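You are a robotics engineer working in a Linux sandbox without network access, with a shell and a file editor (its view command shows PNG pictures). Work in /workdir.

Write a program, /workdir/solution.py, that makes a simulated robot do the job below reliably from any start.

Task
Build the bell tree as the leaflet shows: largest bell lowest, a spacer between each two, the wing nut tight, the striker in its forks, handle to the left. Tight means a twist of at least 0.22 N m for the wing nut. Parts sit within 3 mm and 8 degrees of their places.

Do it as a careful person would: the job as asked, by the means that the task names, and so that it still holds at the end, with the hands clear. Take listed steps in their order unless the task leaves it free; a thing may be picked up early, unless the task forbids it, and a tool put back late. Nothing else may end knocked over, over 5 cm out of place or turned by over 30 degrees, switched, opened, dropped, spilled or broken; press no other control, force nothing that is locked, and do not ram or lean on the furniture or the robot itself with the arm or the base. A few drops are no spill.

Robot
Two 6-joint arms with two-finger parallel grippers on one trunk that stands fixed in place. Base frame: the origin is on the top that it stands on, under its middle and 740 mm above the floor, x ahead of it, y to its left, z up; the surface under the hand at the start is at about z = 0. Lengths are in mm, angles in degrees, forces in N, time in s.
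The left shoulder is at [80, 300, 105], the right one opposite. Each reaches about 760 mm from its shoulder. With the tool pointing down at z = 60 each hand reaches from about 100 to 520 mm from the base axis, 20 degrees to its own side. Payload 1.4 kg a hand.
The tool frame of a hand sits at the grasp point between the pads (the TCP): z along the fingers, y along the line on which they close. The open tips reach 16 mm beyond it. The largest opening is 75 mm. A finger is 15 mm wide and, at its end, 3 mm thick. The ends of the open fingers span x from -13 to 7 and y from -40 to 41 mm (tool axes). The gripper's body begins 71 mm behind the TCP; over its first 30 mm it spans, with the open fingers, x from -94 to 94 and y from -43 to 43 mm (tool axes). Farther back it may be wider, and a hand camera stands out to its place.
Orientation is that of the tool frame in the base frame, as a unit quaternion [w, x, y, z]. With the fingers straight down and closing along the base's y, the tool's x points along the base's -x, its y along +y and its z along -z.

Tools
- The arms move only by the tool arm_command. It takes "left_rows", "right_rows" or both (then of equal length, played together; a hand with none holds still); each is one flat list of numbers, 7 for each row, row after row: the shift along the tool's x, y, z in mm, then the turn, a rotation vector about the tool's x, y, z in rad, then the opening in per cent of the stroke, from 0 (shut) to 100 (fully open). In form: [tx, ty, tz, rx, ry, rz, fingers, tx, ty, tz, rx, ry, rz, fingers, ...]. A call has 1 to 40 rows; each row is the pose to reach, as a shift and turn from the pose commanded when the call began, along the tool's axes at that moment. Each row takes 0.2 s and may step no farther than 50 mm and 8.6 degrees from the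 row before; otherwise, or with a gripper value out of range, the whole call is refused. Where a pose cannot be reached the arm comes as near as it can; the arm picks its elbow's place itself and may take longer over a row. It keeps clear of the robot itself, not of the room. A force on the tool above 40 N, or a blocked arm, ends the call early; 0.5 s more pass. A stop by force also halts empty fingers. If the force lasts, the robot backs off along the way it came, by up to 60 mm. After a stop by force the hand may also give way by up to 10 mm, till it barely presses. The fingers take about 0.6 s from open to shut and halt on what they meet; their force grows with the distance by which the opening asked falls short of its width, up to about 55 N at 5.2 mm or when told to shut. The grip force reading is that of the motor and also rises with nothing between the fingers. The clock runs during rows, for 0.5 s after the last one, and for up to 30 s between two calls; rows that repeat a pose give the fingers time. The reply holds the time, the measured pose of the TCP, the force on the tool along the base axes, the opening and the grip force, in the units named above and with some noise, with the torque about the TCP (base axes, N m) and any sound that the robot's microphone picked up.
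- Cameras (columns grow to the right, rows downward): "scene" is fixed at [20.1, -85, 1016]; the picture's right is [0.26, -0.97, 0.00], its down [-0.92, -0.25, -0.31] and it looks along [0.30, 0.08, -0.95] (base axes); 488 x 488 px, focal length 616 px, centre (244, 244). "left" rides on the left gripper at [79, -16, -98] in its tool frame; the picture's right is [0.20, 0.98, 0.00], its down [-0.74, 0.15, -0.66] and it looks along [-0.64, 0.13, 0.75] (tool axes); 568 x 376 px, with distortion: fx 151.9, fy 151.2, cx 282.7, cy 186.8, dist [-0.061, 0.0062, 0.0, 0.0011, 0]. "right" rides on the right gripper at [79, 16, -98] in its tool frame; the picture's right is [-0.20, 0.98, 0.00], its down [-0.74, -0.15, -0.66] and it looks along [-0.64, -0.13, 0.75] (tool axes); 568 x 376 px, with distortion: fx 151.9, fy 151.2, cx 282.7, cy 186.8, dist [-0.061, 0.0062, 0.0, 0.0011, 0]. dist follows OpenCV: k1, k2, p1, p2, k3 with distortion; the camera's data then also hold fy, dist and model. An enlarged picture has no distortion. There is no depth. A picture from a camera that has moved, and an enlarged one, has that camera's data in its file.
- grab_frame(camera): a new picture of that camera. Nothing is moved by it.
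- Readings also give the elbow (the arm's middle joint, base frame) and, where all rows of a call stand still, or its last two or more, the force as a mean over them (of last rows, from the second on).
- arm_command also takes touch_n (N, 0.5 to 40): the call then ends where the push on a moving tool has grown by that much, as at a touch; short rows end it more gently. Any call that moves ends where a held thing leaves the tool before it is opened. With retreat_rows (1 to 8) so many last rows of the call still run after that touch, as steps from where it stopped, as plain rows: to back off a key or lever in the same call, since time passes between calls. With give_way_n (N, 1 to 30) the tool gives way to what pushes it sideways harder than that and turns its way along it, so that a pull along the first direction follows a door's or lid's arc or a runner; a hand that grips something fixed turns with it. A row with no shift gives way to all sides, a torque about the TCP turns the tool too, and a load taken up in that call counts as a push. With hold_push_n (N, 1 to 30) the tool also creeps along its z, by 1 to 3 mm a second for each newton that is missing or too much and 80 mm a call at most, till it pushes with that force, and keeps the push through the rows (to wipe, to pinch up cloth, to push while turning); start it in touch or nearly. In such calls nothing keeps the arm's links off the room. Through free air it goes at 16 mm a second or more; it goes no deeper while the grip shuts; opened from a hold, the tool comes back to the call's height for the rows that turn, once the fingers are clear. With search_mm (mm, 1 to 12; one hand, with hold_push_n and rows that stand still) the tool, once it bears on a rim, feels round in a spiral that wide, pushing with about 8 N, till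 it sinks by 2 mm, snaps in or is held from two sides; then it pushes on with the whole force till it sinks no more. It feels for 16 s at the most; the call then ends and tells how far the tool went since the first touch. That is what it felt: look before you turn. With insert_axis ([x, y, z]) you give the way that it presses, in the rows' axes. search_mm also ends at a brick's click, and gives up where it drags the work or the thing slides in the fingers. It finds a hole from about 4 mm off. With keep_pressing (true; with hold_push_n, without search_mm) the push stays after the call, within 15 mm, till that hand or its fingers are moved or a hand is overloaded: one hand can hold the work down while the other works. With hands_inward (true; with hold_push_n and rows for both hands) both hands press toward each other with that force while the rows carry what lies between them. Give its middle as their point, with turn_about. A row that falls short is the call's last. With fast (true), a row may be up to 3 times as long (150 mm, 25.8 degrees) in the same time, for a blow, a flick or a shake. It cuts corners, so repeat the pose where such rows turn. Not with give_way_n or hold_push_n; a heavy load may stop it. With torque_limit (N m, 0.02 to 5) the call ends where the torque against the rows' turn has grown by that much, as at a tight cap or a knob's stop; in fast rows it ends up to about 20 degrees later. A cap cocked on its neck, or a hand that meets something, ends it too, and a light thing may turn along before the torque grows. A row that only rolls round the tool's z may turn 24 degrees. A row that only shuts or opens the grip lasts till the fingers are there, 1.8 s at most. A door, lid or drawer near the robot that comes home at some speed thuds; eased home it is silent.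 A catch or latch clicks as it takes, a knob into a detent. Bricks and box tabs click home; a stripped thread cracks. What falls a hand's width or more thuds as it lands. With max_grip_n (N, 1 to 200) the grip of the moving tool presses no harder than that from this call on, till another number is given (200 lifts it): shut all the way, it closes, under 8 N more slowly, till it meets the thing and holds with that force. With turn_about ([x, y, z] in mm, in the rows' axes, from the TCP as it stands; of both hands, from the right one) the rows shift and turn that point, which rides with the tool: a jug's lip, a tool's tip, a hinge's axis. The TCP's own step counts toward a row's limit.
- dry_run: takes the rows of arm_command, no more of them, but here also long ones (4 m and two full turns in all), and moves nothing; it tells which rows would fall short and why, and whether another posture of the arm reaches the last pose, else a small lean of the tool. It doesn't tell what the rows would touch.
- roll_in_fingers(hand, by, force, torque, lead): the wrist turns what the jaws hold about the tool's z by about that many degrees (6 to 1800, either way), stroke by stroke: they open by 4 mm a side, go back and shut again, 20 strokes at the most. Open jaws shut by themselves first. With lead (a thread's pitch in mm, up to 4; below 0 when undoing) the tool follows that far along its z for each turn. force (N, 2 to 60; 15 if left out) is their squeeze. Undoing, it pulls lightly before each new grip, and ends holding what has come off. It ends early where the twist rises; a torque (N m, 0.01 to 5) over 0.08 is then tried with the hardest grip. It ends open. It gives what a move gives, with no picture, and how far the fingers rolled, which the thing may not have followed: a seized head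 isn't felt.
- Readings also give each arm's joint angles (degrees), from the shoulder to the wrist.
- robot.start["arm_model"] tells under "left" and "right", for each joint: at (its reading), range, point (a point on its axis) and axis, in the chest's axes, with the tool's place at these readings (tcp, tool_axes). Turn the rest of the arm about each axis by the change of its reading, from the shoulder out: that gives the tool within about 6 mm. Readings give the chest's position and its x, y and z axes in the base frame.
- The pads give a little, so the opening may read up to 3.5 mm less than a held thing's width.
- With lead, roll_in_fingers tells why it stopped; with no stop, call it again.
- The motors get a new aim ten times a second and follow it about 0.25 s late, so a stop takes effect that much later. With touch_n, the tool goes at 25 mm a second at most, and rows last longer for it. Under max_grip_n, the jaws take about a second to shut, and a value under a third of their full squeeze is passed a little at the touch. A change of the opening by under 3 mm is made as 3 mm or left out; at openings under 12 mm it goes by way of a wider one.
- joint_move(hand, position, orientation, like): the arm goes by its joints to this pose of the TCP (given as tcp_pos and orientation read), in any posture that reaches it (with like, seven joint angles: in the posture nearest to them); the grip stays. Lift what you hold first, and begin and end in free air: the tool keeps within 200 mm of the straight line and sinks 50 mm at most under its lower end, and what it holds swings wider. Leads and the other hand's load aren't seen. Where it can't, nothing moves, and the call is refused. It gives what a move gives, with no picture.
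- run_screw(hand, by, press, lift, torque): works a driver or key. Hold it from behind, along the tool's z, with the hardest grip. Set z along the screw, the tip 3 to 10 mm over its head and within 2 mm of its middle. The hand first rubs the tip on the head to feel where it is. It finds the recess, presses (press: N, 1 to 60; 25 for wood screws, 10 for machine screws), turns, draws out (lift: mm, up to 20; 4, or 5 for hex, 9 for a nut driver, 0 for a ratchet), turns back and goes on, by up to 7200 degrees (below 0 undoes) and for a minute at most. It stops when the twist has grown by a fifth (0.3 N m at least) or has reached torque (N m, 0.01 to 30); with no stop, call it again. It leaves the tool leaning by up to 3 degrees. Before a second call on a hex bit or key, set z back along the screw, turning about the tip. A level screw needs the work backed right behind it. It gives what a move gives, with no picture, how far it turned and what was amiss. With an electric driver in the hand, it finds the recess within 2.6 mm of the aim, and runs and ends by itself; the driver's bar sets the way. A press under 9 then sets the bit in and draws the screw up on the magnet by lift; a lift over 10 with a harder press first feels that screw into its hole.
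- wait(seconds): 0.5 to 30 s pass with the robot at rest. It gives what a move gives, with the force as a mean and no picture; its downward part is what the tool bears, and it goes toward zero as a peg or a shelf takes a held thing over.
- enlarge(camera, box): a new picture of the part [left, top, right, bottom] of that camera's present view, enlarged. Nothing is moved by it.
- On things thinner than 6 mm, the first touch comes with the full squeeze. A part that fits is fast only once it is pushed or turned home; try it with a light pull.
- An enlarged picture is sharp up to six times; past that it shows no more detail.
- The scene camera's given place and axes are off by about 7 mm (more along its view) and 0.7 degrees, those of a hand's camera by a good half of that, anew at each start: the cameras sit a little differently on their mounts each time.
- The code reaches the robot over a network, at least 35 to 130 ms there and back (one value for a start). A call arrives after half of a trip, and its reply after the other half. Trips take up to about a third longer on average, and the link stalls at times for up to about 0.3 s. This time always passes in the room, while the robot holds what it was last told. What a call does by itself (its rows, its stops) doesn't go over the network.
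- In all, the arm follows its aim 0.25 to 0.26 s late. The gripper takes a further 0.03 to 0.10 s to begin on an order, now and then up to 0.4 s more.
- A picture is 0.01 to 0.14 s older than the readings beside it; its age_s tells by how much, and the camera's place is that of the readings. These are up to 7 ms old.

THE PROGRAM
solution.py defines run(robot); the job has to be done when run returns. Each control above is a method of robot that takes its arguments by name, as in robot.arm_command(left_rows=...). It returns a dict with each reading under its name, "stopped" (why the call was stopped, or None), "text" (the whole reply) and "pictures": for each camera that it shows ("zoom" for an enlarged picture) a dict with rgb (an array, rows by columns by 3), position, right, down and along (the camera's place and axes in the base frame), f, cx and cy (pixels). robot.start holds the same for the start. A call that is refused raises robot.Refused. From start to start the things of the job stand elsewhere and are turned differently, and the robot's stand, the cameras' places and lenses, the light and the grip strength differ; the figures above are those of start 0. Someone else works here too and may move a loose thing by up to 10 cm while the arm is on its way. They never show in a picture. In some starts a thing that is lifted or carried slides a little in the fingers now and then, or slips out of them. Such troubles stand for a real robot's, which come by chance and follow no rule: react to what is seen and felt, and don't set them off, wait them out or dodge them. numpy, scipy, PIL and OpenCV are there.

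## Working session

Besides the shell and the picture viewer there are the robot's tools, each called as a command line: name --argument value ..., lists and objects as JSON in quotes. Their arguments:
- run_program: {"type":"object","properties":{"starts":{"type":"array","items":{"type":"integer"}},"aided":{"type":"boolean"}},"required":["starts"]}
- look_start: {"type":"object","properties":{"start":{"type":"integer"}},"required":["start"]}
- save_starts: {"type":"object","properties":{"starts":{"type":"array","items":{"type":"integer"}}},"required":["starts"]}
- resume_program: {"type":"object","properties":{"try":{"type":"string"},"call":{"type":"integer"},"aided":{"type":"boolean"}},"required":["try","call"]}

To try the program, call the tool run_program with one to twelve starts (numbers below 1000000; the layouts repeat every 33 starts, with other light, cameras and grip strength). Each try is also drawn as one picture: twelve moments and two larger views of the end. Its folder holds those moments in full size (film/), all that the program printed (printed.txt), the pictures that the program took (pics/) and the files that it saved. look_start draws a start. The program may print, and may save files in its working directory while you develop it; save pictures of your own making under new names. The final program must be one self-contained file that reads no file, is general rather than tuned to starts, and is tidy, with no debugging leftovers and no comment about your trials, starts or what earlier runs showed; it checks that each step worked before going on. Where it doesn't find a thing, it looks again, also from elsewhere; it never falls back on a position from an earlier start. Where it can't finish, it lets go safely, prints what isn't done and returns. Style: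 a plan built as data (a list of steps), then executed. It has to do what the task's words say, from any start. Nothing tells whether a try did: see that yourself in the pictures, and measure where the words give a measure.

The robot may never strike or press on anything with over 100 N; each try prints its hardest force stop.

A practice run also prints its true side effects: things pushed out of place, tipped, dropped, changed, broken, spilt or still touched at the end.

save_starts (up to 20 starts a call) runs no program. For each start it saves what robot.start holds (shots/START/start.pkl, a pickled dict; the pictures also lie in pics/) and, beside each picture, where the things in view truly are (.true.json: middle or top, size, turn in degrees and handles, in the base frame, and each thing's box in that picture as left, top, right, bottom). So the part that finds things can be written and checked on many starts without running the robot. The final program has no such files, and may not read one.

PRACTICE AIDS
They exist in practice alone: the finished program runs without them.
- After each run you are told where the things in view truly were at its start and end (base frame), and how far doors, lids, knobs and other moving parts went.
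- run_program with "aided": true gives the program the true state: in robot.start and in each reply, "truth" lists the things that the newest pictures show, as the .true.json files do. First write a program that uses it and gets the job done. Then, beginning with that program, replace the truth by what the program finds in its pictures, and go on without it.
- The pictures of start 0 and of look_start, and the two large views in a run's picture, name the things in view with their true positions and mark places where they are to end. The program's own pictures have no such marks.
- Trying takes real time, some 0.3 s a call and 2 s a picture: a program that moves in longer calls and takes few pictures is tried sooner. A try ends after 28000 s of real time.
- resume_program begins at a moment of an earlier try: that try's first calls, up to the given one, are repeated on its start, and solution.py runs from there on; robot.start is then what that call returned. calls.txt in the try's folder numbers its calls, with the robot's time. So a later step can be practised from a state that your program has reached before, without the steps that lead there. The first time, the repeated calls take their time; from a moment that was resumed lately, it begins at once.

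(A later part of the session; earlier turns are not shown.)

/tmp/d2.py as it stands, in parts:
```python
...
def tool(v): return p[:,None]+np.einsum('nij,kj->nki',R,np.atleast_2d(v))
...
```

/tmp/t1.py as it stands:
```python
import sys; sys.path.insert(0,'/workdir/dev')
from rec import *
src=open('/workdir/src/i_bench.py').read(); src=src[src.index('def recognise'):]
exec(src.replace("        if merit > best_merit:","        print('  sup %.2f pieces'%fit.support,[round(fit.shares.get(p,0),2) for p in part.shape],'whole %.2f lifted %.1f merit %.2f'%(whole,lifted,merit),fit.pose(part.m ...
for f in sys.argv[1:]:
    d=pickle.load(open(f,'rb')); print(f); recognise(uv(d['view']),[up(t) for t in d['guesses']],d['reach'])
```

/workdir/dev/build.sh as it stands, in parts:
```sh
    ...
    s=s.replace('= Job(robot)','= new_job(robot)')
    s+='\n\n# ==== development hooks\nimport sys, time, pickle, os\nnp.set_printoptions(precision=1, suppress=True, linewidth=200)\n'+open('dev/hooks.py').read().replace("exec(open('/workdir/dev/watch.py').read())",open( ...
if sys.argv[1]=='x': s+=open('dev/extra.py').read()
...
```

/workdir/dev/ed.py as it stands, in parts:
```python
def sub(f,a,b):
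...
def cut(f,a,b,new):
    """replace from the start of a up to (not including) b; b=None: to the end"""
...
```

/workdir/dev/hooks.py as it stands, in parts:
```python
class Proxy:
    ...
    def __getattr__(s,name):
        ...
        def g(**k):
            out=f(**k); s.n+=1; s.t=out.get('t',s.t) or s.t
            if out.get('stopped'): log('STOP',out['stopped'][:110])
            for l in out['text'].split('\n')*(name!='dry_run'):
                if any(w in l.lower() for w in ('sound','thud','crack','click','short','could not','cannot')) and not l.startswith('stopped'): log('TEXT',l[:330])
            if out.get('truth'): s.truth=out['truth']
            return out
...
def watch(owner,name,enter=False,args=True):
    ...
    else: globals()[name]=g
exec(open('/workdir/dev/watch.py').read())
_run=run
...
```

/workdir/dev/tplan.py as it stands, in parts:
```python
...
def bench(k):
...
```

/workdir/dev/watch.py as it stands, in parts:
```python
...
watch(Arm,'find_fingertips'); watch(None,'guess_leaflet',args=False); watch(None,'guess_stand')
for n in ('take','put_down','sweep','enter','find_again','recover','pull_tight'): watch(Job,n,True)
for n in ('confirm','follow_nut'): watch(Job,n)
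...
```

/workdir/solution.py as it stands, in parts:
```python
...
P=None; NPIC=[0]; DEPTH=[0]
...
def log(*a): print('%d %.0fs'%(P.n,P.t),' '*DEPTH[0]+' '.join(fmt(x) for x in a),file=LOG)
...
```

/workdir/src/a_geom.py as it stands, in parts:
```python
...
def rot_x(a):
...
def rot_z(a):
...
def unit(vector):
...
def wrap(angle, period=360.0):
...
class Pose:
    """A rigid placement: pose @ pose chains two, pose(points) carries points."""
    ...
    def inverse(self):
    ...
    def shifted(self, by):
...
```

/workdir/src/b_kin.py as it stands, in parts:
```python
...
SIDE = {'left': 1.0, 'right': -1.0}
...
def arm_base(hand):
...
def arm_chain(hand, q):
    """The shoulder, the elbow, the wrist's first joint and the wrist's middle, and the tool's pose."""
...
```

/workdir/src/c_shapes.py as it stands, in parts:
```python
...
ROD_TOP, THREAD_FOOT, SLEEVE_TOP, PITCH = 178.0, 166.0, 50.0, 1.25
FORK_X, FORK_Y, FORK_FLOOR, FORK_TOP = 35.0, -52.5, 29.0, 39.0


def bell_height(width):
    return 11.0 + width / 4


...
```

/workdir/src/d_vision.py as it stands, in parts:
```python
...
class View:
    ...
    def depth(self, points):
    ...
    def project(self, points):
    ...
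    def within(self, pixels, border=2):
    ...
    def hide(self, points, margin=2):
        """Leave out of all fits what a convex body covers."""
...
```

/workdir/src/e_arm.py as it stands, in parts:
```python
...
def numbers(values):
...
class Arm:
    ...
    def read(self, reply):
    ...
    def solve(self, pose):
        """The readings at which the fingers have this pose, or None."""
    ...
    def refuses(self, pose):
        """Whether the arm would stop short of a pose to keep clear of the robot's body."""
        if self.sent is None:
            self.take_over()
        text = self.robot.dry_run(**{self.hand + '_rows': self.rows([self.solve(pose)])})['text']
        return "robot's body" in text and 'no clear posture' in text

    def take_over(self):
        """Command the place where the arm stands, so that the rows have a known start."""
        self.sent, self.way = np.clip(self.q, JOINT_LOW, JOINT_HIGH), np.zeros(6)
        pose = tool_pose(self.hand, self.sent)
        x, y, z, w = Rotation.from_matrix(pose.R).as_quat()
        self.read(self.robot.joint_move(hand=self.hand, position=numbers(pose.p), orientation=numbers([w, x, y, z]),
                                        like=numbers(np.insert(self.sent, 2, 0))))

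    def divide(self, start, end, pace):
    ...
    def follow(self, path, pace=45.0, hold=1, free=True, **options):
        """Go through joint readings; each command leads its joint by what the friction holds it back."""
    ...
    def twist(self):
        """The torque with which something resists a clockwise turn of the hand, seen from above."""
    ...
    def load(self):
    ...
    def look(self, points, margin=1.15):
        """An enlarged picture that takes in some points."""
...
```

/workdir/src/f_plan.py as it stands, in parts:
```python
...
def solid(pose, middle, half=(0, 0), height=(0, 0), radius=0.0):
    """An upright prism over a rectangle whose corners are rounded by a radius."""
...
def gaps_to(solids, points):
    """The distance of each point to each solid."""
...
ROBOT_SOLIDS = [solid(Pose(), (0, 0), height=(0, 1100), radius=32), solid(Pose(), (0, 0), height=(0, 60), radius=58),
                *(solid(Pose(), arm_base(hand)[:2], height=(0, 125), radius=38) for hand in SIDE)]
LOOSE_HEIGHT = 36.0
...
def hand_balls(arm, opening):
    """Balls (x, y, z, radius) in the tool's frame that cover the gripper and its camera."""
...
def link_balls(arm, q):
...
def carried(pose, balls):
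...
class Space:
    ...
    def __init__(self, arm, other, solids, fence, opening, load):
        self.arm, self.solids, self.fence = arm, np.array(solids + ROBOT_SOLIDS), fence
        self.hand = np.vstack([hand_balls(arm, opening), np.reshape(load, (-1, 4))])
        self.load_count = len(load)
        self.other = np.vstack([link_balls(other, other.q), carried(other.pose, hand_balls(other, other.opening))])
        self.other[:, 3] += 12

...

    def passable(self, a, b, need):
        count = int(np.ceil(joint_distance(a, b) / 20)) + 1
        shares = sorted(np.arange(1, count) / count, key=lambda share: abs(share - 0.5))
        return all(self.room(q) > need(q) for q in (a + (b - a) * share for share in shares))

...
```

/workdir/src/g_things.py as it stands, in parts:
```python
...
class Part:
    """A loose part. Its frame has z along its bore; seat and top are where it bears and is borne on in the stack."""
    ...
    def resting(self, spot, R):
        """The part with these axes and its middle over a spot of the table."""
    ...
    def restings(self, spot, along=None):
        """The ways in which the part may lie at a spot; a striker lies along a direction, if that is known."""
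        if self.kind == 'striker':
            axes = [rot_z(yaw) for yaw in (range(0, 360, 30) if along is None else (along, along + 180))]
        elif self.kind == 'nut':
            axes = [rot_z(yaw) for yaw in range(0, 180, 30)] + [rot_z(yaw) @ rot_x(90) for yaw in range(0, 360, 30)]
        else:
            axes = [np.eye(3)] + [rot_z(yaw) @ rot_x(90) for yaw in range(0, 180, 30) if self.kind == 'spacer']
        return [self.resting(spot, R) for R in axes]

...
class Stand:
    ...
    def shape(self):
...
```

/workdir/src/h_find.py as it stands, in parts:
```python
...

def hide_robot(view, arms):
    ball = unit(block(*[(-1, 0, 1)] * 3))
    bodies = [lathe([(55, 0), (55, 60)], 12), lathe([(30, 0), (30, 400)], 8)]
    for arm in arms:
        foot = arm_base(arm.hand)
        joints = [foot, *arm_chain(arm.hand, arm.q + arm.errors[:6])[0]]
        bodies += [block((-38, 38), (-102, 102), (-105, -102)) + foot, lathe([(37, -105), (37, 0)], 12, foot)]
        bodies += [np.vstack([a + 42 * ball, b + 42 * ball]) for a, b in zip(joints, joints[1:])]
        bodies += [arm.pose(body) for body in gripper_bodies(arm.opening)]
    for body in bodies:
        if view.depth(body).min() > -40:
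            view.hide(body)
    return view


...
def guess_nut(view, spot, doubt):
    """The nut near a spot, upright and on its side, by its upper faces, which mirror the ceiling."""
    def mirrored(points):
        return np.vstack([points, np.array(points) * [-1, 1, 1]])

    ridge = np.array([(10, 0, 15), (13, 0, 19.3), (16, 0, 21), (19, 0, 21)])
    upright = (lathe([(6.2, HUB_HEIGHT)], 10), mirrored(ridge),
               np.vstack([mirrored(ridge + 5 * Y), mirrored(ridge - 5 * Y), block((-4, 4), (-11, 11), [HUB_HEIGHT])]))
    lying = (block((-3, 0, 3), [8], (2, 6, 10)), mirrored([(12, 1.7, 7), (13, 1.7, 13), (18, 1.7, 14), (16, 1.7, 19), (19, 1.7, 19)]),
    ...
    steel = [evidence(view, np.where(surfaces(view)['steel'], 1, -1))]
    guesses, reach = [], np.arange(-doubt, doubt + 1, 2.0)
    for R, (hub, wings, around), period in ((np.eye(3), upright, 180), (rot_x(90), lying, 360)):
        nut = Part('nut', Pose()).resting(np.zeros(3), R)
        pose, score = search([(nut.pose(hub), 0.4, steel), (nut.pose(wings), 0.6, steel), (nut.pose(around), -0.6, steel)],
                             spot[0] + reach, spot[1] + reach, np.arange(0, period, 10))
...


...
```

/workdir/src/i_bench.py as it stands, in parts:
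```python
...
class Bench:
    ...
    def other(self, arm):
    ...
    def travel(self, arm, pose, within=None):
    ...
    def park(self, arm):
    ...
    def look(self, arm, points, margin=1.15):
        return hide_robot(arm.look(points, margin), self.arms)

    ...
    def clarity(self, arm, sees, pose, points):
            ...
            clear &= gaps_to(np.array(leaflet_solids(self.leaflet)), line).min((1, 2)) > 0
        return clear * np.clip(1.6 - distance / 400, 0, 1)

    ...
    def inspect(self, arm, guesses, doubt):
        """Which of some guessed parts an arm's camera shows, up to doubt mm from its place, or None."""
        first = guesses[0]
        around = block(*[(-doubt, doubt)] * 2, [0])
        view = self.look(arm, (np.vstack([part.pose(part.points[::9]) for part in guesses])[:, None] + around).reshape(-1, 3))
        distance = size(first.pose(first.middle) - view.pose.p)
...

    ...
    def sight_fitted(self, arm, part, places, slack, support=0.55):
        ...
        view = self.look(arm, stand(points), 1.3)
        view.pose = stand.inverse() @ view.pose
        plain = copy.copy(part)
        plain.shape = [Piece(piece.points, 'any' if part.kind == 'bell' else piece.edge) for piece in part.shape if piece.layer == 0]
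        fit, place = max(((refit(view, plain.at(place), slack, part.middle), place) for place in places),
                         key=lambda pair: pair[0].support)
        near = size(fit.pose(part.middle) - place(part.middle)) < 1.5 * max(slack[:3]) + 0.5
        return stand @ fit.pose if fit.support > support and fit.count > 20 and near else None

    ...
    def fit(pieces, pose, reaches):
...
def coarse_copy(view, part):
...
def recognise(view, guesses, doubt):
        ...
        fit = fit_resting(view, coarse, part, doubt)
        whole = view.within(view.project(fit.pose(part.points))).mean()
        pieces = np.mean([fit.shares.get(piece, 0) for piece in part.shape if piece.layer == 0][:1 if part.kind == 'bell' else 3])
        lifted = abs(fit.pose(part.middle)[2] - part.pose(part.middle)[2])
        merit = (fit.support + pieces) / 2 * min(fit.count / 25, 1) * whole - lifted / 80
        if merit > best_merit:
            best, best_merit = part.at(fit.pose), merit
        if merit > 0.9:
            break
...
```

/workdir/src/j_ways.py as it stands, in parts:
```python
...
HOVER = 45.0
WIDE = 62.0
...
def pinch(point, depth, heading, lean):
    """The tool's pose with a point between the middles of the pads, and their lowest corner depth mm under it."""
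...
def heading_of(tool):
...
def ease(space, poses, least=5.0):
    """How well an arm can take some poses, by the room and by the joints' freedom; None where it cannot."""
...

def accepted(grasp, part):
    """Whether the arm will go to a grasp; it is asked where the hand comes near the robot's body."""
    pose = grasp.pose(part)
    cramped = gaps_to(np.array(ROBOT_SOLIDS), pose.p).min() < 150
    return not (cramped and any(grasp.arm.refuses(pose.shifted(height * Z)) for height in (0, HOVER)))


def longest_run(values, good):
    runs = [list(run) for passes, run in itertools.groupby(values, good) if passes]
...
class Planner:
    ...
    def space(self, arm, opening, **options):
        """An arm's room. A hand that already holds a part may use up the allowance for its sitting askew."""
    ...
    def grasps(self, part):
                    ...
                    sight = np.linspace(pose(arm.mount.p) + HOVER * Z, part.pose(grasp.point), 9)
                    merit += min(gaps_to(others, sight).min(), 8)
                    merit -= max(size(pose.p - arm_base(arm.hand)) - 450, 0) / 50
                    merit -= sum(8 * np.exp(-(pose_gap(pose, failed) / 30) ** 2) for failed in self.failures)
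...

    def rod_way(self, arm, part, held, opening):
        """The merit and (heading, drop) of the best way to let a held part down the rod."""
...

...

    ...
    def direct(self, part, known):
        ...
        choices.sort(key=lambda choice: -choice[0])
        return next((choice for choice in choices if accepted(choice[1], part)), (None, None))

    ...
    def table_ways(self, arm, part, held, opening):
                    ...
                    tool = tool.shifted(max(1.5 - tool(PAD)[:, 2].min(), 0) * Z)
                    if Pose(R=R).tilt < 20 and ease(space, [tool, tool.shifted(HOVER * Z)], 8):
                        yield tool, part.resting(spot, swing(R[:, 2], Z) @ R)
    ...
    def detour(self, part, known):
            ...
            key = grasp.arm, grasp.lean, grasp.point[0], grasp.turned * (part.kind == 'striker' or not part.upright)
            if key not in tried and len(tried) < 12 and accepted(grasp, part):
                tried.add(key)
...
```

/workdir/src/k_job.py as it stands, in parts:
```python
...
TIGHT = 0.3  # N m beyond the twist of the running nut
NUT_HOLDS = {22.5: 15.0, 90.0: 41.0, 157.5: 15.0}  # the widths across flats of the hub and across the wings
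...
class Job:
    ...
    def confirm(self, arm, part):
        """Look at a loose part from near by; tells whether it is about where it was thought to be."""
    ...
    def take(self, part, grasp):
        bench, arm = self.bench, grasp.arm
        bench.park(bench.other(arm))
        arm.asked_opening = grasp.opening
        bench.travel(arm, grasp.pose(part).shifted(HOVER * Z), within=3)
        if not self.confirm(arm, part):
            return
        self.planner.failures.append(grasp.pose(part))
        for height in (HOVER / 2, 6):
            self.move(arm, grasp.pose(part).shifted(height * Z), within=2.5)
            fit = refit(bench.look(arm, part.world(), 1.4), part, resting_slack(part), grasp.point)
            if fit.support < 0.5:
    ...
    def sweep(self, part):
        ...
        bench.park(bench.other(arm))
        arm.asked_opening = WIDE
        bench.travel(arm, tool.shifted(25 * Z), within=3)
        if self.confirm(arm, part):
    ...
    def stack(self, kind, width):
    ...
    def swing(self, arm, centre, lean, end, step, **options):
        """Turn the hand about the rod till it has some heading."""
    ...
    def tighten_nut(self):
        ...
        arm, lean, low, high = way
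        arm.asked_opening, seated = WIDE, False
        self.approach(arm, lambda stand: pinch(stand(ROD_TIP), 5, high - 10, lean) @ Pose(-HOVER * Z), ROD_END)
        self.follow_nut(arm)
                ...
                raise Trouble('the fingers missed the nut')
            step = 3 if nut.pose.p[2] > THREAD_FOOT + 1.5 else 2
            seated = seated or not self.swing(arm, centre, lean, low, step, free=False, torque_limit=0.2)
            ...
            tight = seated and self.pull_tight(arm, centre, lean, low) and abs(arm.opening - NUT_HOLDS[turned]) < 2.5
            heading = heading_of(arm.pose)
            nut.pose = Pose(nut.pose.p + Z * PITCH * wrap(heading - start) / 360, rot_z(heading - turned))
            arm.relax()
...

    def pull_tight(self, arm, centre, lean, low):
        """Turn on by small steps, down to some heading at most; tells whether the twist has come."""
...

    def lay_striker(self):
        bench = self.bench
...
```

```bash
cd /workdir && cat > /tmp/d4.py <<'P'
import sys; sys.path.insert(0,'/workdir/dev')
from lib import *
import types
from scipy.optimize import minimize
rows=pickle.load(open('/tmp/rows.pkl','rb'))
H=[];lab=[];SH=[]
for h,q,l,s,*_ in rows:
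    arm=types.SimpleNamespace(hand='left',errors=np.zeros(14))
    pts,pose=arm_chain('left',q); links=link_balls(arm,q); H.append(np.vstack([carried(pose,hand_balls(arm,38)),links[6:]])); lab.append(l); SH.append(pts[:2])
H=np.array(H); lab=np.array(lab); SH=np.array(SH); base=arm_base('left')
grp=np.zeros(53,int); grp[22:41]=1; grp[41:43]=2; grp[43:47]=3; grp[47:]=4
def seg(P,a,b):
    d=b-a; t=np.clip(((P-a)*d).sum(-1)/((d*d).sum(-1)+1e-9),0,1); return np.linalg.norm(P-a-t[...,None]*d,axis=-1)
def parts(x):
    r=H[...,3]+np.r_[0,x[:4]][grp]; P=H[...,:3]
    a=seg(P,x[4:7],x[7:10])-r-x[10]
    b=seg(P,np.r_[x[11:13],x[13]],np.r_[x[11:13],x[14]])-r-x[15]
    c=seg(P,np.r_[0,0,-50],np.r_[0,0,x[16]])-r-x[17]
    d=seg(P,np.r_[0,0,0],np.r_[0,0,900])-r-x[18]
    e=(seg(P[:,:47],SH[:,None,0],SH[:,None,1])-r[:,:47]-x[19])
    return np.stack([v.min(1) for v in (a,b,c,d,e)],1)
def loss(x,s):
    g=-np.log(np.exp(-parts(x)/s).sum(1))*s; return np.log1p(np.logaddexp(0,np.where(lab==1,g,-g)/s)).mean()+1e-5*(x[:4]**2).sum()
best=None
for x in ([0,0,0,0,60,230,0,60,370,0,30,60,300,0,120,55,30,60,35,45],[0,0,0,0,60,300,105,0,0,105,30,60,300,0,120,55,30,60,35,45],[0,0,0,0,60,300,50,60,300,140,60,60,200,0,20,30,30,60,35,45]):
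    x=np.array(x,float)
    for s in (5,3,2): r=minimize(loss,x,args=(s,),method='L-BFGS-B',options=dict(maxiter=60,eps=.05)); x=r.x
    g=parts(x); print(np.round(x),'loss %.3f'%r.fun,'wrong',((g.min(1)<0)!=(lab==1)).sum(),np.bincount(g.argmin(1)[lab==1]),flush=True)
P
timeout 560 python3 /tmp/d4.py
```

```text
[-12.  -0. -15.  14.  60. 202.  31.  77. 371.  58.  38.  58. 269.   0.  70.  57.  44.  59. -26.  57.] loss 0.126 wrong 37 [102  33  25   0 108]
[-13.  -4. -18.   3. 125. 274.  64. -33.   9. 146.  -9. -41. 316.  -8.  -8. 174.  40.  59. -95.  60.] loss 0.164 wrong 53 [ 15 123  18   0 112]
[ -7.   0. -16.   2.  61. 271.  70.  45. 345.  97.  61.  61. 198.   0.  35.  33.  12.  71. -21.  57.] loss 0.142 wrong 43 [ 91  52  24   0 101]
```

```bash
cd /workdir && cat > /tmp/d5.py <<'P'
import sys; sys.path.insert(0,'/workdir/dev')
from lib import *
import types
from scipy.optimize import minimize
rows=pickle.load(open('/tmp/rows.pkl','rb'))
H=[];lab=[];L=[]
for h,q,l,s,*_ in rows:
    arm=types.SimpleNamespace(hand='left',errors=np.zeros(14))
    pts,pose=arm_chain('left',q); links=link_balls(arm,q); H.append(np.vstack([carried(pose,hand_balls(arm,38)),links[6:]])); lab.append(l); L.append(links[:5])
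H=np.array(H); lab=np.array(lab); L=np.array(L); base=arm_base('left')
self_=(np.linalg.norm(H[:,:47,None,:3]-L[:,None,:,:3],axis=3)-H[:,:47,3:]).min(1)
def parts(x):
    S=np.array([solid(Pose(),base[:2],(x[0],x[1]),(-50,x[2]),x[3]),solid(Pose(),base[:2],(0,x[11]),(-50,x[4]),x[5]),solid(Pose(),(0,0),height=(-50,x[6]),radius=x[7]),solid(Pose(),(0,0),height=(0,900),radius=x[8])])
    g=(gaps_to(S,H[...,:3])-H[...,3:]).min(1)
    return np.c_[g,self_[:,0]-x[9],self_[:,1:].min(1)-x[10]]
def loss(x,s):
    g=-np.log(np.exp(-parts(x)/s).sum(1))*s; return np.log1p(np.logaddexp(0,np.where(lab==1,g,-g)/s)).mean()
for x in ([10,75,60,35,125,50,60,58,32,52,52,0],[38,102,100,10,125,50,60,58,32,52,52,10]):
    x=np.array(x,float)
    for s in (5,3,2): r=minimize(loss,x,args=(s,),method='L-BFGS-B',options=dict(maxiter=50,eps=.05)); x=r.x
    g=parts(x); print(np.round(x),'loss %.3f'%r.fun,'wrong',((g.min(1)<0)!=(lab==1)).sum(),np.bincount(g.argmin(1)[lab==1]),flush=True)
    room=g.min(1); print([(a,int(((room>=a)&(room<a+4)).sum()),int(lab[(room>=a)&(room<a+4)].sum())) for a in range(-20,24,4)])
P
timeout 560 python3 /tmp/d5.py
```

```text
[-29.  61.  56.  81. 147.  59.  59.  57. -85.  46.  35.   1.] loss 0.144 wrong 42 [106  94  24   0  29  15]
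[(-20, 25, 25), (-16, 51, 48), (-12, 65, 64), (-8, 28, 23), (-4, 38, 27), (0, 35, 9), (4, 33, 4), (8, 35, 5), (12, 31, 1), (16, 23, 0), (20, 22, 1)]
[-25.  64.  57.  77. 131.  40.  59.  57. -40.  50.  35. -10.] loss 0.151 wrong 49 [111   1  24   0 110  22]
[(-20, 37, 37), (-16, 48, 46), (-12, 67, 66), (-8, 34, 28), (-4, 24, 15), (0, 50, 18), (4, 30, 4), (8, 33, 5), (12, 34, 1), (16, 30, 0), (20, 23, 1)]
```

```bash
cd /workdir && for f in runs/0[2-4]*_start*/log.txt; do grep -n "slipped" $f | cut -d: -f1 | while read n; do echo "== $f"; sed -n "$((n-4)),$((n))p" $f | cut -c1-140; done; done 2>/dev/null | grep -v refit | tail -70; grep -h -i -E "left the tool|leaves|slip|lost" runs/040*/log.txt | cut -c1-200 | sort | uniq -c | sort -rn | head
```

```text
      1 80 130s  STOP stopped in row 7 (right hand): the held thing left the tool; the commanded pose is now the
      1 605 720s  STOP stopped in row 5 (right hand): the held thing left the tool; the commanded pose is now the
      1 579 692s  STOP stopped in row 5 (right hand): the held thing left the tool; the commanded pose is now the
      1 121 172s  STOP stopped in row 5 (right hand): the held thing left the tool; the commanded pose is now the
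```

```bash
cd /workdir && grep -l "held thing left" runs/*/log.txt | while read f; do grep -n "held thing left" $f | cut -d: -f1 | while read n; do echo "== $f"; sed -n "$((n-5)),$((n+14))p" $f | grep -E "move z|STOP|enter|take|inspect -> [a-z0-9]|put_down" | cut -c1-120 | head -6; done; done | head -90; ls runs/*/log.txt | wc -l
```

```text
== runs/024_start10/log.txt
387 601s > enter right -7.53 11 6
394 611s  STOP stopped in row 1 (right hand): the held thing left the tool; the commanded pose is now the
394 611s  move z192 off [ 2.  -0.4  4. ] 1.5 deg op 0.00
396 614s  move z177 off [3.6 0.9 8.6] 2.1 deg op 0.00
400 618s  move z192 off [ 0.3  0.5 -0.2] 0.5 deg op 0.00
401 620s  move z177 off [ 0.3 -0.5  4.1] 0.9 deg op 0.00
== runs/024_start10/log.txt
674 980s  move z20 off [ 0.2 -1.6  0.3] 0.5 deg op 37.70
676 982s  move z65 off [-1.2  0.5 -2.8] 0.3 deg op 19.00
677 982s > enter right 22.47 11 6
678 985s  STOP stopped in row 6 (right hand): the held thing left the tool; the commanded pose is now the
678 985s TROUBLE in enter the right arm was stopped on its way 
687 997s  inspect -> 56 mm bell<[ 470.1 -260.5   -2.2] y-0 t0> 1.00/109 0.99/108 
== runs/024_start6/log.txt
293 391s  move z51 off [-0.4  0.9  0.3] 0.3 deg op 38.20
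294 392s  move z34 off [-0.4  0.6 -1. ] 0.5 deg op 38.20
298 396s  move z29 off [-0.2  0.1 -0.5] 0.2 deg op 38.20
300 399s  STOP stopped in row 5 (right hand): the held thing left the tool; the commanded pose is now the
300 399s TROUBLE in take the right hand was stopped 0.99/118 0.93/186
309 409s  inspect -> 80 mm bell<[ 330.1 -287.9    1.6] y0 t1> 0.98/121 0.97/139 
== runs/024_start6/log.txt
516 675s  move z28 off [ 0.4 -0.7  0. ] 0.3 deg op 37.80
518 678s  move z73 off [-0.7 -0.7 -5.3] 0.4 deg op 18.80
519 678s > enter right 13.11 11 6
520 680s  STOP stopped in row 6 (right hand): the held thing left the tool; the commanded pose is now the
520 680s TROUBLE in enter the right arm was stopped on its way 
529 692s  inspect -> 64 mm bell<[ 449.8 -248.3    1.8] y0 t1> 0.98/117 0.98/119 
== runs/024_start6/log.txt
532 701s  move z47 off [ 0.1  0.5 -1.1] 0.3 deg op 38.00
533 702s  move z29 off [-0.1  0.2  0.2] 0.3 deg op 38.00
540 708s  move z25 off [-0.1 -0.7  0. ] 0.3 deg op 38.00
542 711s  STOP stopped in row 5 (right hand): the held thing left the tool; the commanded pose is now the
542 711s TROUBLE in take the right hand was stopped 0.98/119 0.96/207
551 724s  inspect -> 64 mm bell<[ 455.2 -247.4    2.2] y0 t1> 0.95/118 0.94/119 
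== runs/040_start36/log.txt
115 166s  move z29 off [-0.2 -0.1 -0.9] 0.4 deg op 37.90 F [1.1 0.1 1.1]
117 168s  move z12 off [-0.3  0.5  0.6] 0.2 deg op 37.90 F [ 0.9 -0.9  1.6]
119 169s  move z7 off [-0.5 -0.  -0.1] 0.2 deg op 37.90 F [ 0.8 -0.3  1.7]
121 172s  STOP stopped in row 5 (right hand): the held thing left the tool; the commanded pose is now the
121 172s TROUBLE in take the right hand was stopped 1.00/78 1.00/81
133 180s > take spacer<[ 225.  -329.5    0.6] y0 t0> right lean 35 turned 50 at [0.  0.  4.5]
== runs/040_start38/log.txt
76 124s  move z33 off [ 0.3  0.5 -0.1] 0.3 deg op 38.00 F [0.8 0.4 0.7]
78 127s  move z78 off [ -7.6  -0.7 -26.1] 3.4 deg op 18.10 F [-0.2 -0.3 -3.6]
79 127s > enter right -31.18
80 130s  STOP stopped in row 7 (right hand): the held thing left the tool; the commanded pose is now the
80 130s TROUBLE in enter the right arm was stopped on its way 
89 141s  inspect -> 96 mm bell<[ 601.1 -252.1    0.6] y-0 t0> 0.99/169 
== runs/040_start38/log.txt
565 678s  move z51 off [0.2 1.8 1.4] 0.4 deg op 37.80 F [ 6.3 -0.3  0.8]
569 681s  move z36 off [ 0.8  1.  -0.1] 0.4 deg op 37.80 F [-2.4 -0.1  1. ]
577 689s  move z27 off [-0.6  0.3 -0.5] 0.4 deg op 37.80 F [ 3.9 -0.5  1.1]
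579 692s  STOP stopped in row 5 (right hand): the held thing left the tool; the commanded pose is now the
579 692s TROUBLE in take the right hand was stopped 0.94/195 0.82/173
588 701s  inspect -> 64 mm bell<[ 732.2 -274.     3.5] y0 t1> 0.98/129 
== runs/040_start38/log.txt
595 710s  move z51 off [-0.4  0.2  0.5] 0.3 deg op 38.00 F [-1.2 -0.8 -2.2]
598 713s  move z36 off [1.  0.7 1.3] 0.6 deg op 38.00 F [-0.1 -0.7  0.9]
603 717s  move z27 off [-0.3  0.4 -0.8] 0.2 deg op 38.00 F [-0.1 -0.2 -0.9]
605 720s  STOP stopped in row 5 (right hand): the held thing left the tool; the commanded pose is now the
605 720s TROUBLE in take the right hand was stopped 0.93/194 0.84/178
614 729s  inspect -> 64 mm bell<[ 730.3 -282.     4.3] y0 t1> 0.98/125 
33
```

```bash
cd /workdir && cp -r src /tmp/src_040 && python3 - <<'P'
import sys
sys.path.insert(0,'dev')
from ed import *
sub('dev/hooks.py',"log('TEXT',l[:330])","log('TEXT',l[:50],l[50:130])")
# robot mask only for what is in front
sub('src/h_find.py',"def hide_robot(view, arms):\n","def hide_robot(view, arms, within=np.inf):\n    \"\"\"Leave out of a view what the robot covers, as far as it is within some depth.\"\"\"\n")
sub('src/h_find.py',"if view.depth(body).min() > -40:","if -40 < view.depth(body).min() < within:")
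sub('src/i_bench.py',"        return hide_robot(arm.look(points, margin), self.arms)","        view = arm.look(points, margin)\n        return hide_robot(view, self.arms, view.depth(points).max())")
# the stack hides things
sub('src/i_bench.py',"""        return clear * np.clip(1.6 - distance / 400, 0, 1)""","""        for part in self.stand.stack[::2]:
            share = (part.pose.p[2] + 4 - points[:, 2:]) / (eye[2] - points[:, 2:])
            crossing = points + share * (eye - points) - part.pose.p
            clear &= (share[:, 0] < 0) | (np.linalg.norm(crossing, axis=1) > part.width / 2 + 3)
        return clear * np.clip(1.6 - distance / 400, 0, 1)""")
sub('src/i_bench.py',"""        view.pose = stand.inverse() @ view.pose
""","""        view.pose = stand.inverse() @ view.pose
        if part.kind == 'striker' and view.pose.p[1] > FORK_Y:
            for piece in self.stand.shape():
                if piece.layer > 1:
                    view.hide(piece.points)
""")
# a known part need not be wholly in view
sub('src/i_bench.py',"""        whole = view.within(view.project(fit.pose(part.points))).mean()
        pieces = np.mean([fit.shares.get(piece, 0) for piece in part.shape if piece.layer == 0][:1 if part.kind == 'bell' else 3])
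        lifted = abs(fit.pose(part.middle)[2] - part.pose(part.middle)[2])
        merit = (fit.support + pieces) / 2 * min(fit.count / 25, 1) * whole - lifted / 80
""","""        whole = view.within(view.project(fit.pose(part.points))).mean()
        pieces = [fit.shares.get(piece, 0) for piece in part.shape if piece.layer == 0][:1 if part.kind == 'bell' else 3]
        lifted = abs(fit.pose(part.middle)[2] - part.pose(part.middle)[2])
        if known and part.kind == 'striker':
            whole, pieces, lifted = min(whole / 0.4, 1), sorted(pieces)[1:], lifted / 2
        merit = (fit.support + np.mean(pieces)) / 2 * min(fit.count / 25, 1) * whole - lifted / 80
""")
sub('src/i_bench.py',"""    first = guesses[0]
    coarse = coarse_copy(view, first)
""","""    first, known = guesses[0], len(guesses) == 1
    coarse = coarse_copy(view, first)
""")
# the nut's ways of lying
sub('src/h_find.py',"""    for R, (hub, wings, around), period in ((np.eye(3), upright, 180), (rot_x(90), lying, 360)):
        nut = Part('nut', Pose()).resting(np.zeros(3), R)
""","""    for R in NUT_RESTS:
        nut = Part('nut', Pose()).resting(np.zeros(3), R)
        (hub, wings, around), period = (upright, 180) if nut.upright else (lying, 360)
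""")
sub('src/c_shapes.py',"""def bell_height(width):""","""# The nut stands, lies on its hub, or lies on its hub and on one or both of its wings.
NUT_RESTS = [np.eye(3), rot_x(90), rot_x(90) @ rot_z(17.5), rot_x(90) @ rot_z(-17.5), rot_x(123)]


def bell_height(width):""")
sub('src/c_shapes.py',"FORK_TOP = 35.0, -52.5, 29.0, 39.0\n\n\n","FORK_TOP = 35.0, -52.5, 29.0, 39.0\n")
sub('src/g_things.py',"""        elif self.kind == 'nut':
            axes = [rot_z(yaw) for yaw in range(0, 180, 30)] + [rot_z(yaw) @ rot_x(90) for yaw in range(0, 360, 30)]
""","")
# robot body as the controller sees it
sub('src/f_plan.py',"""                *(solid(Pose(), arm_base(hand)[:2], height=(0, 125), radius=38) for hand in SIDE)]""","""                *(solid(Pose(), arm_base(hand)[:2], height=(0, 134), radius=46) for hand in SIDE),
                *(solid(Pose(), arm_base(hand)[:2], (0, 80), (0, 42), 38) for hand in SIDE)]""")
sub('src/f_plan.py',"self.other[:, 3] += 12","self.other[:, 3] += 22")
sub('src/f_plan.py',"""    def passable(self""","""    def elbow_room(self, pose):
        \"\"\"The gap between the hand at a pose and the robot's body.\"\"\"
        hand = carried(pose, self.hand)
        return (gaps_to(np.array(ROBOT_SOLIDS), hand[:, :3]) - hand[:, 3:]).min()

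    def passable(self""")
sub('src/j_ways.py',"""                    merit += min(gaps_to(others, sight).min(), 8)
""","""                    merit += min(gaps_to(others, sight).min(), 8) + min(spaces[grasp.opening].elbow_room(pose) - 32, 0)
""")
sub('src/j_ways.py',"""def accepted(grasp, part):
    \"\"\"Whether the arm will go to a grasp; it is asked where the hand comes near the robot's body.\"\"\"
    pose = grasp.pose(part)
    cramped = gaps_to(np.array(ROBOT_SOLIDS), pose.p).min() < 150
    return not (cramped and any(grasp.arm.refuses(pose.shifted(height * Z)) for height in (0, HOVER)))


""","")
sub('src/j_ways.py',"""    def rod_way(self""","""    def accepted(self, grasp, part):
        \"\"\"Whether the arm will go to a grasp; it is asked where the hand comes near the robot's body.\"\"\"
        pose, arm = grasp.pose(part), grasp.arm
        inward = 5 * unit((arm_base(arm.hand) - pose.p) * [1, 1, 0])
        return self.space(arm, grasp.opening).elbow_room(pose) > 45 or not any(
            arm.refuses(pose.shifted(inward + height * Z)) for height in (-4, HOVER / 2, HOVER))

    def rod_way(self""")
sub('src/j_ways.py',"if accepted(choice[1], part)","if self.accepted(choice[1], part)")
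sub('src/j_ways.py',"and accepted(grasp, part)","and self.accepted(grasp, part)")
sub('src/j_ways.py',"if Pose(R=R).tilt < 20 and ease(space, [tool, tool.shifted(HOVER * Z)], 8):","if Pose(R=R).tilt < 20 and ease(space, [tool, tool.shifted(HOVER * Z)], 8) and space.elbow_room(tool) > 32:")
sub('src/e_arm.py',"""        text = self.robot.dry_run(**{self.hand + '_rows': self.rows([self.solve(pose)])})['text']
        return "robot's body" in text and 'no clear posture' in text
""","""        q = self.solve(pose)
        text = self.robot.dry_run(**{self.hand + '_rows': self.rows([self.q if q is None else q])})['text']
        return 'no clear posture' in text and 'other arm' not in text
""")
sub('src/e_arm.py',"""        self.read(self.robot.joint_move(hand=self.hand, position=numbers(pose.p), orientation=numbers([w, x, y, z]),
                                        like=numbers(np.insert(self.sent, 2, 0))))
""","""        with contextlib.suppress(self.robot.Refused):
            self.read(self.robot.joint_move(hand=self.hand, position=numbers(pose.p), orientation=numbers([w, x, y, z]),
                                            like=numbers(np.insert(self.sent, 2, 0))))
""")
sub('src/k_job.py',"""        bench.park(bench.other(arm))
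        arm.asked_opening = grasp.opening
        bench.travel(arm, grasp.pose(part).shifted(HOVER * Z), within=3)
        if not self.confirm(arm, part):
            return
        self.planner.failures.append(grasp.pose(part))
""","""        bench.park(bench.other(arm))
        self.planner.failures.append(grasp.pose(part))
        if not self.planner.accepted(grasp, part):
            return
        arm.asked_opening = grasp.opening
        bench.travel(arm, grasp.pose(part).shifted(HOVER * Z), within=3)
        if not self.confirm(arm, part):
            return
""")
# the nut's strokes
sub('src/k_job.py',"        arm.asked_opening, seated = WIDE, False\n","        arm.asked_opening = WIDE\n")
cut('src/k_job.py',"            step = 3 if nut.pose.p[2]","            heading = heading_of(arm.pose)\n","""            tight = self.turn_nut(arm, centre, lean, low) and abs(arm.opening - NUT_HOLDS[turned]) < 2.5
""")
cut('src/k_job.py',"    def pull_tight(","    def lay_striker",'''    def turn_nut(self, arm, centre, lean, low):
        """Turn the gripped nut on, down to some heading at most; tells whether it has come tight.

        It is turned in one go till the twist rises, and from there by small steps for as long as the twist lasts.
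        """
        for _ in range(4):
            if self.swing(arm, centre, lean, low, 3, free=False, torque_limit=0.2):
                self.running_twists.append(arm.twist())
                break
            twists = [0.0]
            for heading in np.arange(low + wrap(heading_of(arm.pose) - low) - 3, low - 2, -3):
                arm.follow([arm.solve(pinch(centre, 5, heading, lean))], hold=2, free=False)
                twists.append(arm.twist() - np.median(self.running_twists))
                if min(twists[-2:]) > TIGHT - 0.04 and twists[-1] > TIGHT or twists[-1] > 1.5 * TIGHT:
                    return True
                if len(twists) > 4 and np.mean(twists[-4:]) < 0.06:
                    break
            else:
                break
        return False

''')
sub('dev/watch.py',"'recover','pull_tight'","'recover','turn_nut'")
P
cat dev/ed.py; sed -n '/def tighten_nut/,/def turn_nut/p' src/k_job.py; python3 /tmp/t1.py runs/040_start39/rec13{16,30,42}.pkl runs/040_start46/rec12{30,40,49}.pkl runs/040_start33/rec0{736,739,812,852,861}.pkl
```

```text
def sub(f,a,b):
    f='/workdir/src/'+f if not f.startswith(('dev','/')) else f
    s=open(f).read(); assert s.count(a)==1,(f,a,s.count(a)); open(f,'w').write(s.replace(a,b))
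def cut(f,a,b,new):
    """replace from the start of a up to (not including) b; b=None: to the end"""
    f='/workdir/src/'+f if not f.startswith(('dev','/')) else f
    s=open(f).read(); assert s.count(a)==1,(f,a,s.count(a)); i=s.index(a); j=len(s) if b is None else s.index(b,i+1); open(f,'w').write(s[:i]+new+s[j:])
    def tighten_nut(self):
        bench, nut, way = self.bench, self.nut, self.planner.turning_way(self.nut)
        if way is None:
            raise Trouble('no hand has room to turn the nut')
        arm, lean, low, high = way
        arm.asked_opening, seated = WIDE, False
        self.approach(arm, lambda stand: pinch(stand(ROD_TIP), 5, high - 10, lean) @ Pose(-HOVER * Z), ROD_END)
        self.follow_nut(arm)
        self.move(arm, pinch(nut.pose(8 * Z), 5, high - 10, lean))
        for stroke in range(60):
            self.swing(arm, nut.pose(8 * Z), lean, next_hold(nut.pose.yaw, high)[0], 7)
            self.follow_nut(arm, 18 * bool(stroke))
            (start, turned), centre = next_hold(nut.pose.yaw, high), nut.pose(8 * Z)
            self.swing(arm, centre, lean, start, 7)
            arm.settle(pinch(centre, 5, start, lean), 1.8, 2)
            if abs(arm.grip(0) - NUT_HOLDS[turned]) > 2.5:
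                raise Trouble('the fingers missed the nut')
            step = 3 if nut.pose.p[2] > THREAD_FOOT + 1.5 else 2
            seated = seated or not self.swing(arm, centre, lean, low, step, free=False, torque_limit=0.2)
            self.running_twists += [] if seated else [arm.twist()]
            tight = seated and self.pull_tight(arm, centre, lean, low) and abs(arm.opening - NUT_HOLDS[turned]) < 2.5
            heading = heading_of(arm.pose)
            nut.pose = Pose(nut.pose.p + Z * PITCH * wrap(heading - start) / 360, rot_z(heading - turned))
            arm.relax()
            arm.grip(WIDE)
            if tight:
                self.back_off(arm)
                return
        raise Trouble('the nut does not come tight')

    def pull_tight(self, arm, centre, lean, low):
        """Turn on by small steps, down to some heading at most; tells whether the twist has come."""
        twists = [0.0]
        for heading in np.arange(low + wrap(heading_of(arm.pose) - low) - 3, low - 2, -3):
            arm.follow([arm.solve(pinch(centre, 5, heading, lean))], hold=2, free=False)
            twists.append(arm.twist() - np.median(self.running_twists))
            if min(twists[-2:]) > TIGHT - 0.04 and twists[-1] > TIGHT or twists[-1] > 1.5 * TIGHT:
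                return True
        return False

    def lay_striker(self):
        bench = self.bench
        if self.unchecked is None:
            arm, roll = self.fetch('striker', 0)
            stand = self.approach(arm, lambda stand: in_forks(stand, arm.held, roll, HOVER), FORKS)
            self.move(arm, in_forks(stand, arm.held, roll, 16), within=1.5)
            bench.sight_held(arm)
            stand = bench.sight_near(arm, FORKS) or stand
            self.move(arm, in_forks(stand, arm.held, roll, 1.0), within=1.0, free=False)
            self.unchecked = arm, self.release(arm, arm.grasp.opening - 9)
            self.move(arm, arm.pose.shifted(stand.R @ rot_x(roll) @ Z * HOVER), pace=10)
        places = [Pose(STRIKER_PLACE + dx * X, rot_x(roll)) for dx in (0, 8, -8) for roll in (30, 0)]
        striker = self.check(lambda part: places, (5, 1, 0.7, 15, 0.5, 1), bench.stand.pose.R[:, 0])
        if abs(bench.stand.pose.inverse()(striker.pose.p)[0] - STRIKER_PLACE[0]) > 2.0:
            bench.fitted.remove(striker)
            bench.parts.append(striker)
            raise Trouble('the striker lies too far to one side')

    def clear_hands(self):
        for arm in self.bench.arms:
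            self.bench.park(arm)

    def let_go(self):
        """Set down what a hand still holds."""
        if self.holder():
            self.put_down(self.holder())

    def recover(self):
        """After a step has failed: note a lost part, and lead the hands into the clear."""
        for arm in self.bench.arms:
            arm.rest()
            if self.bench.stand is None:
                continue
            at_rod = size((arm.pose(TIP) - self.bench.stand.pose(ROD))[:2]) < 30
            if arm.part and not arm.holds():
                part = self.release(arm, arm.grasp.opening)
                self.last_seen = part.pose.p * [1, 1, 0]
                self.unchecked = (arm, part) if size((part.pose.p - self.bench.stand.pose.p)[:2]) < 90 else None
            if arm.part:
                rise = (ROD_TOP + 22 if at_rod else HOVER) - arm.load().world()[:, 2].min()
                arm.go(arm.pose.shifted(max(rise, 0) * Z), pace=15, free=False)
                continue
            arm.grip(max(arm.asked_opening, min(arm.opening + 15, STROKE)))
            if at_rod and arm.pose.p[2] < ROD_TOP + 45:
                arm.go(arm.pose @ Pose(-HOVER * Z))
            elif arm.pose.p[2] < 60:
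                arm.go(arm.pose.shifted(HOVER * Z))
runs/040_start39/rec1316.pkl
  sup 0.86 pieces [0.83, 0.82, 0.91] whole 0.85 lifted 6.3 merit 0.65 [ 130.41 -110.52   15.79]
runs/040_start39/rec1330.pkl
  sup 0.81 pieces [0.89, 0.25, 0.82] whole 0.85 lifted 10.2 merit 0.50 [ 128.69 -110.22   17.69]
runs/040_start39/rec1342.pkl
  sup 0.88 pieces [0.82, 0.9, 1.0] whole 0.85 lifted 8.6 merit 0.65 [ 128.86 -111.13   15.79]
runs/040_start46/rec1230.pkl
  sup 0.93 pieces [0.43, 0.82, 0.98] whole 0.66 lifted 2.8 merit 0.52 [ 206.99 -185.74    9.98]
runs/040_start46/rec1240.pkl
  sup 0.97 pieces [0, 0.73, 1.0] whole 0.50 lifted 0.5 merit 0.38 [ 205.53 -184.9    10.91]
runs/040_start46/rec1249.pkl
  sup 0.99 pieces [0, 0.92, 1.0] whole 0.50 lifted 2.2 merit 0.38 [ 205.98 -184.81    9.8 ]
runs/040_start33/rec0736.pkl
  sup 0.19 pieces [0.12, 0.46, 0.07, 0.22, 0] whole 1.00 lifted 0.7 merit 0.20 [170.39 227.56   9.84]
  sup 0.44 pieces [0.34, 0.37, 0.42, 0.75, 0] whole 1.00 lifted 1.1 merit 0.40 [178.92 218.9    7.41]
runs/040_start33/rec0739.pkl
  sup 0.35 pieces [0.38, 0.14, 0.55, 0.38, 0] whole 1.00 lifted 0.1 merit 0.35 [179.78 213.99  10.58]
  sup 0.57 pieces [0.69, 0.65, 0.37, 0, 0.5] whole 1.00 lifted 3.3 merit 0.53 [181.08 219.05   5.24]
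runs/040_start33/rec0812.pkl
  sup 0.21 pieces [0.21, 0.41, 0.07, 0.18, 0] whole 1.00 lifted 0.8 merit 0.21 [172.64 227.95   9.72]
  sup 0.46 pieces [0.91, 0.33, 0.23, 0.38, 0] whole 1.00 lifted 0.7 merit 0.47 [180.54 221.     7.78]
runs/040_start33/rec0852.pkl
  sup 0.19 pieces [0.04, 0.52, 0.14, 0.13, 0] whole 1.00 lifted 2.2 merit 0.18 [173.11 232.    12.7 ]
  sup 0.42 pieces [0.19, 0.42, 0.44, 0.74, 0] whole 1.00 lifted 1.7 merit 0.36 [178.62 223.32  10.17]
runs/040_start33/rec0861.pkl
  sup 0.30 pieces [0.39, 0.34, 0.15, 0.29, 0] whole 1.00 lifted 1.8 merit 0.27 [178.82 211.54   8.71]
  sup 0.76 pieces [0.97, 0.4, 0.95, 0, 0] whole 1.00 lifted 4.3 merit 0.71 [175.7  215.31   4.16]Traceback (most recent call last):
  File "<stdin>", line 6, in <module>
  File "/workdir/dev/ed.py", line 3, in sub
    s=open(f).read(); assert s.count(a)==1,(f,a,s.count(a)); open(f,'w').write(s.replace(a,b))
      ~~~~^^^
FileNotFoundError: [Errno 2] No such file or directory: '/workdir/src/src/h_find.py'
```

```bash
cd /workdir && sed -i "s/startswith(('dev','\/'))/startswith(('dev','src','\/'))/" dev/ed.py && d=$(ls -td /tmp/bash_jobs.*/* | sed -n 2p); ls -la $d; grep -rl "elbow_room" /tmp/bash_jobs.*/ 2>/dev/null | head
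```

```text
total 156
drwxr-xr-x  8 agent agent   4096 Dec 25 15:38 .
drwxr-xr-x 22 root  root    4096 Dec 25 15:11 ..
drwxr-xr-x  3 agent agent   4096 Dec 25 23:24 dev
drwxr-xr-x  2 agent agent   4096 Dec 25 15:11 pics
drwxr-xr-x 78 agent agent   4096 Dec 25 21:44 runs
drwxr-xr-x 35 agent agent   4096 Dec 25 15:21 shots
-rw-r--r--  1 agent agent 116940 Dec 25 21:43 solution.py
drwxr-xr-x  2 agent agent   4096 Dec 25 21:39 src
drwxr-xr-x  3 agent agent   4096 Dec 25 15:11 start0
```

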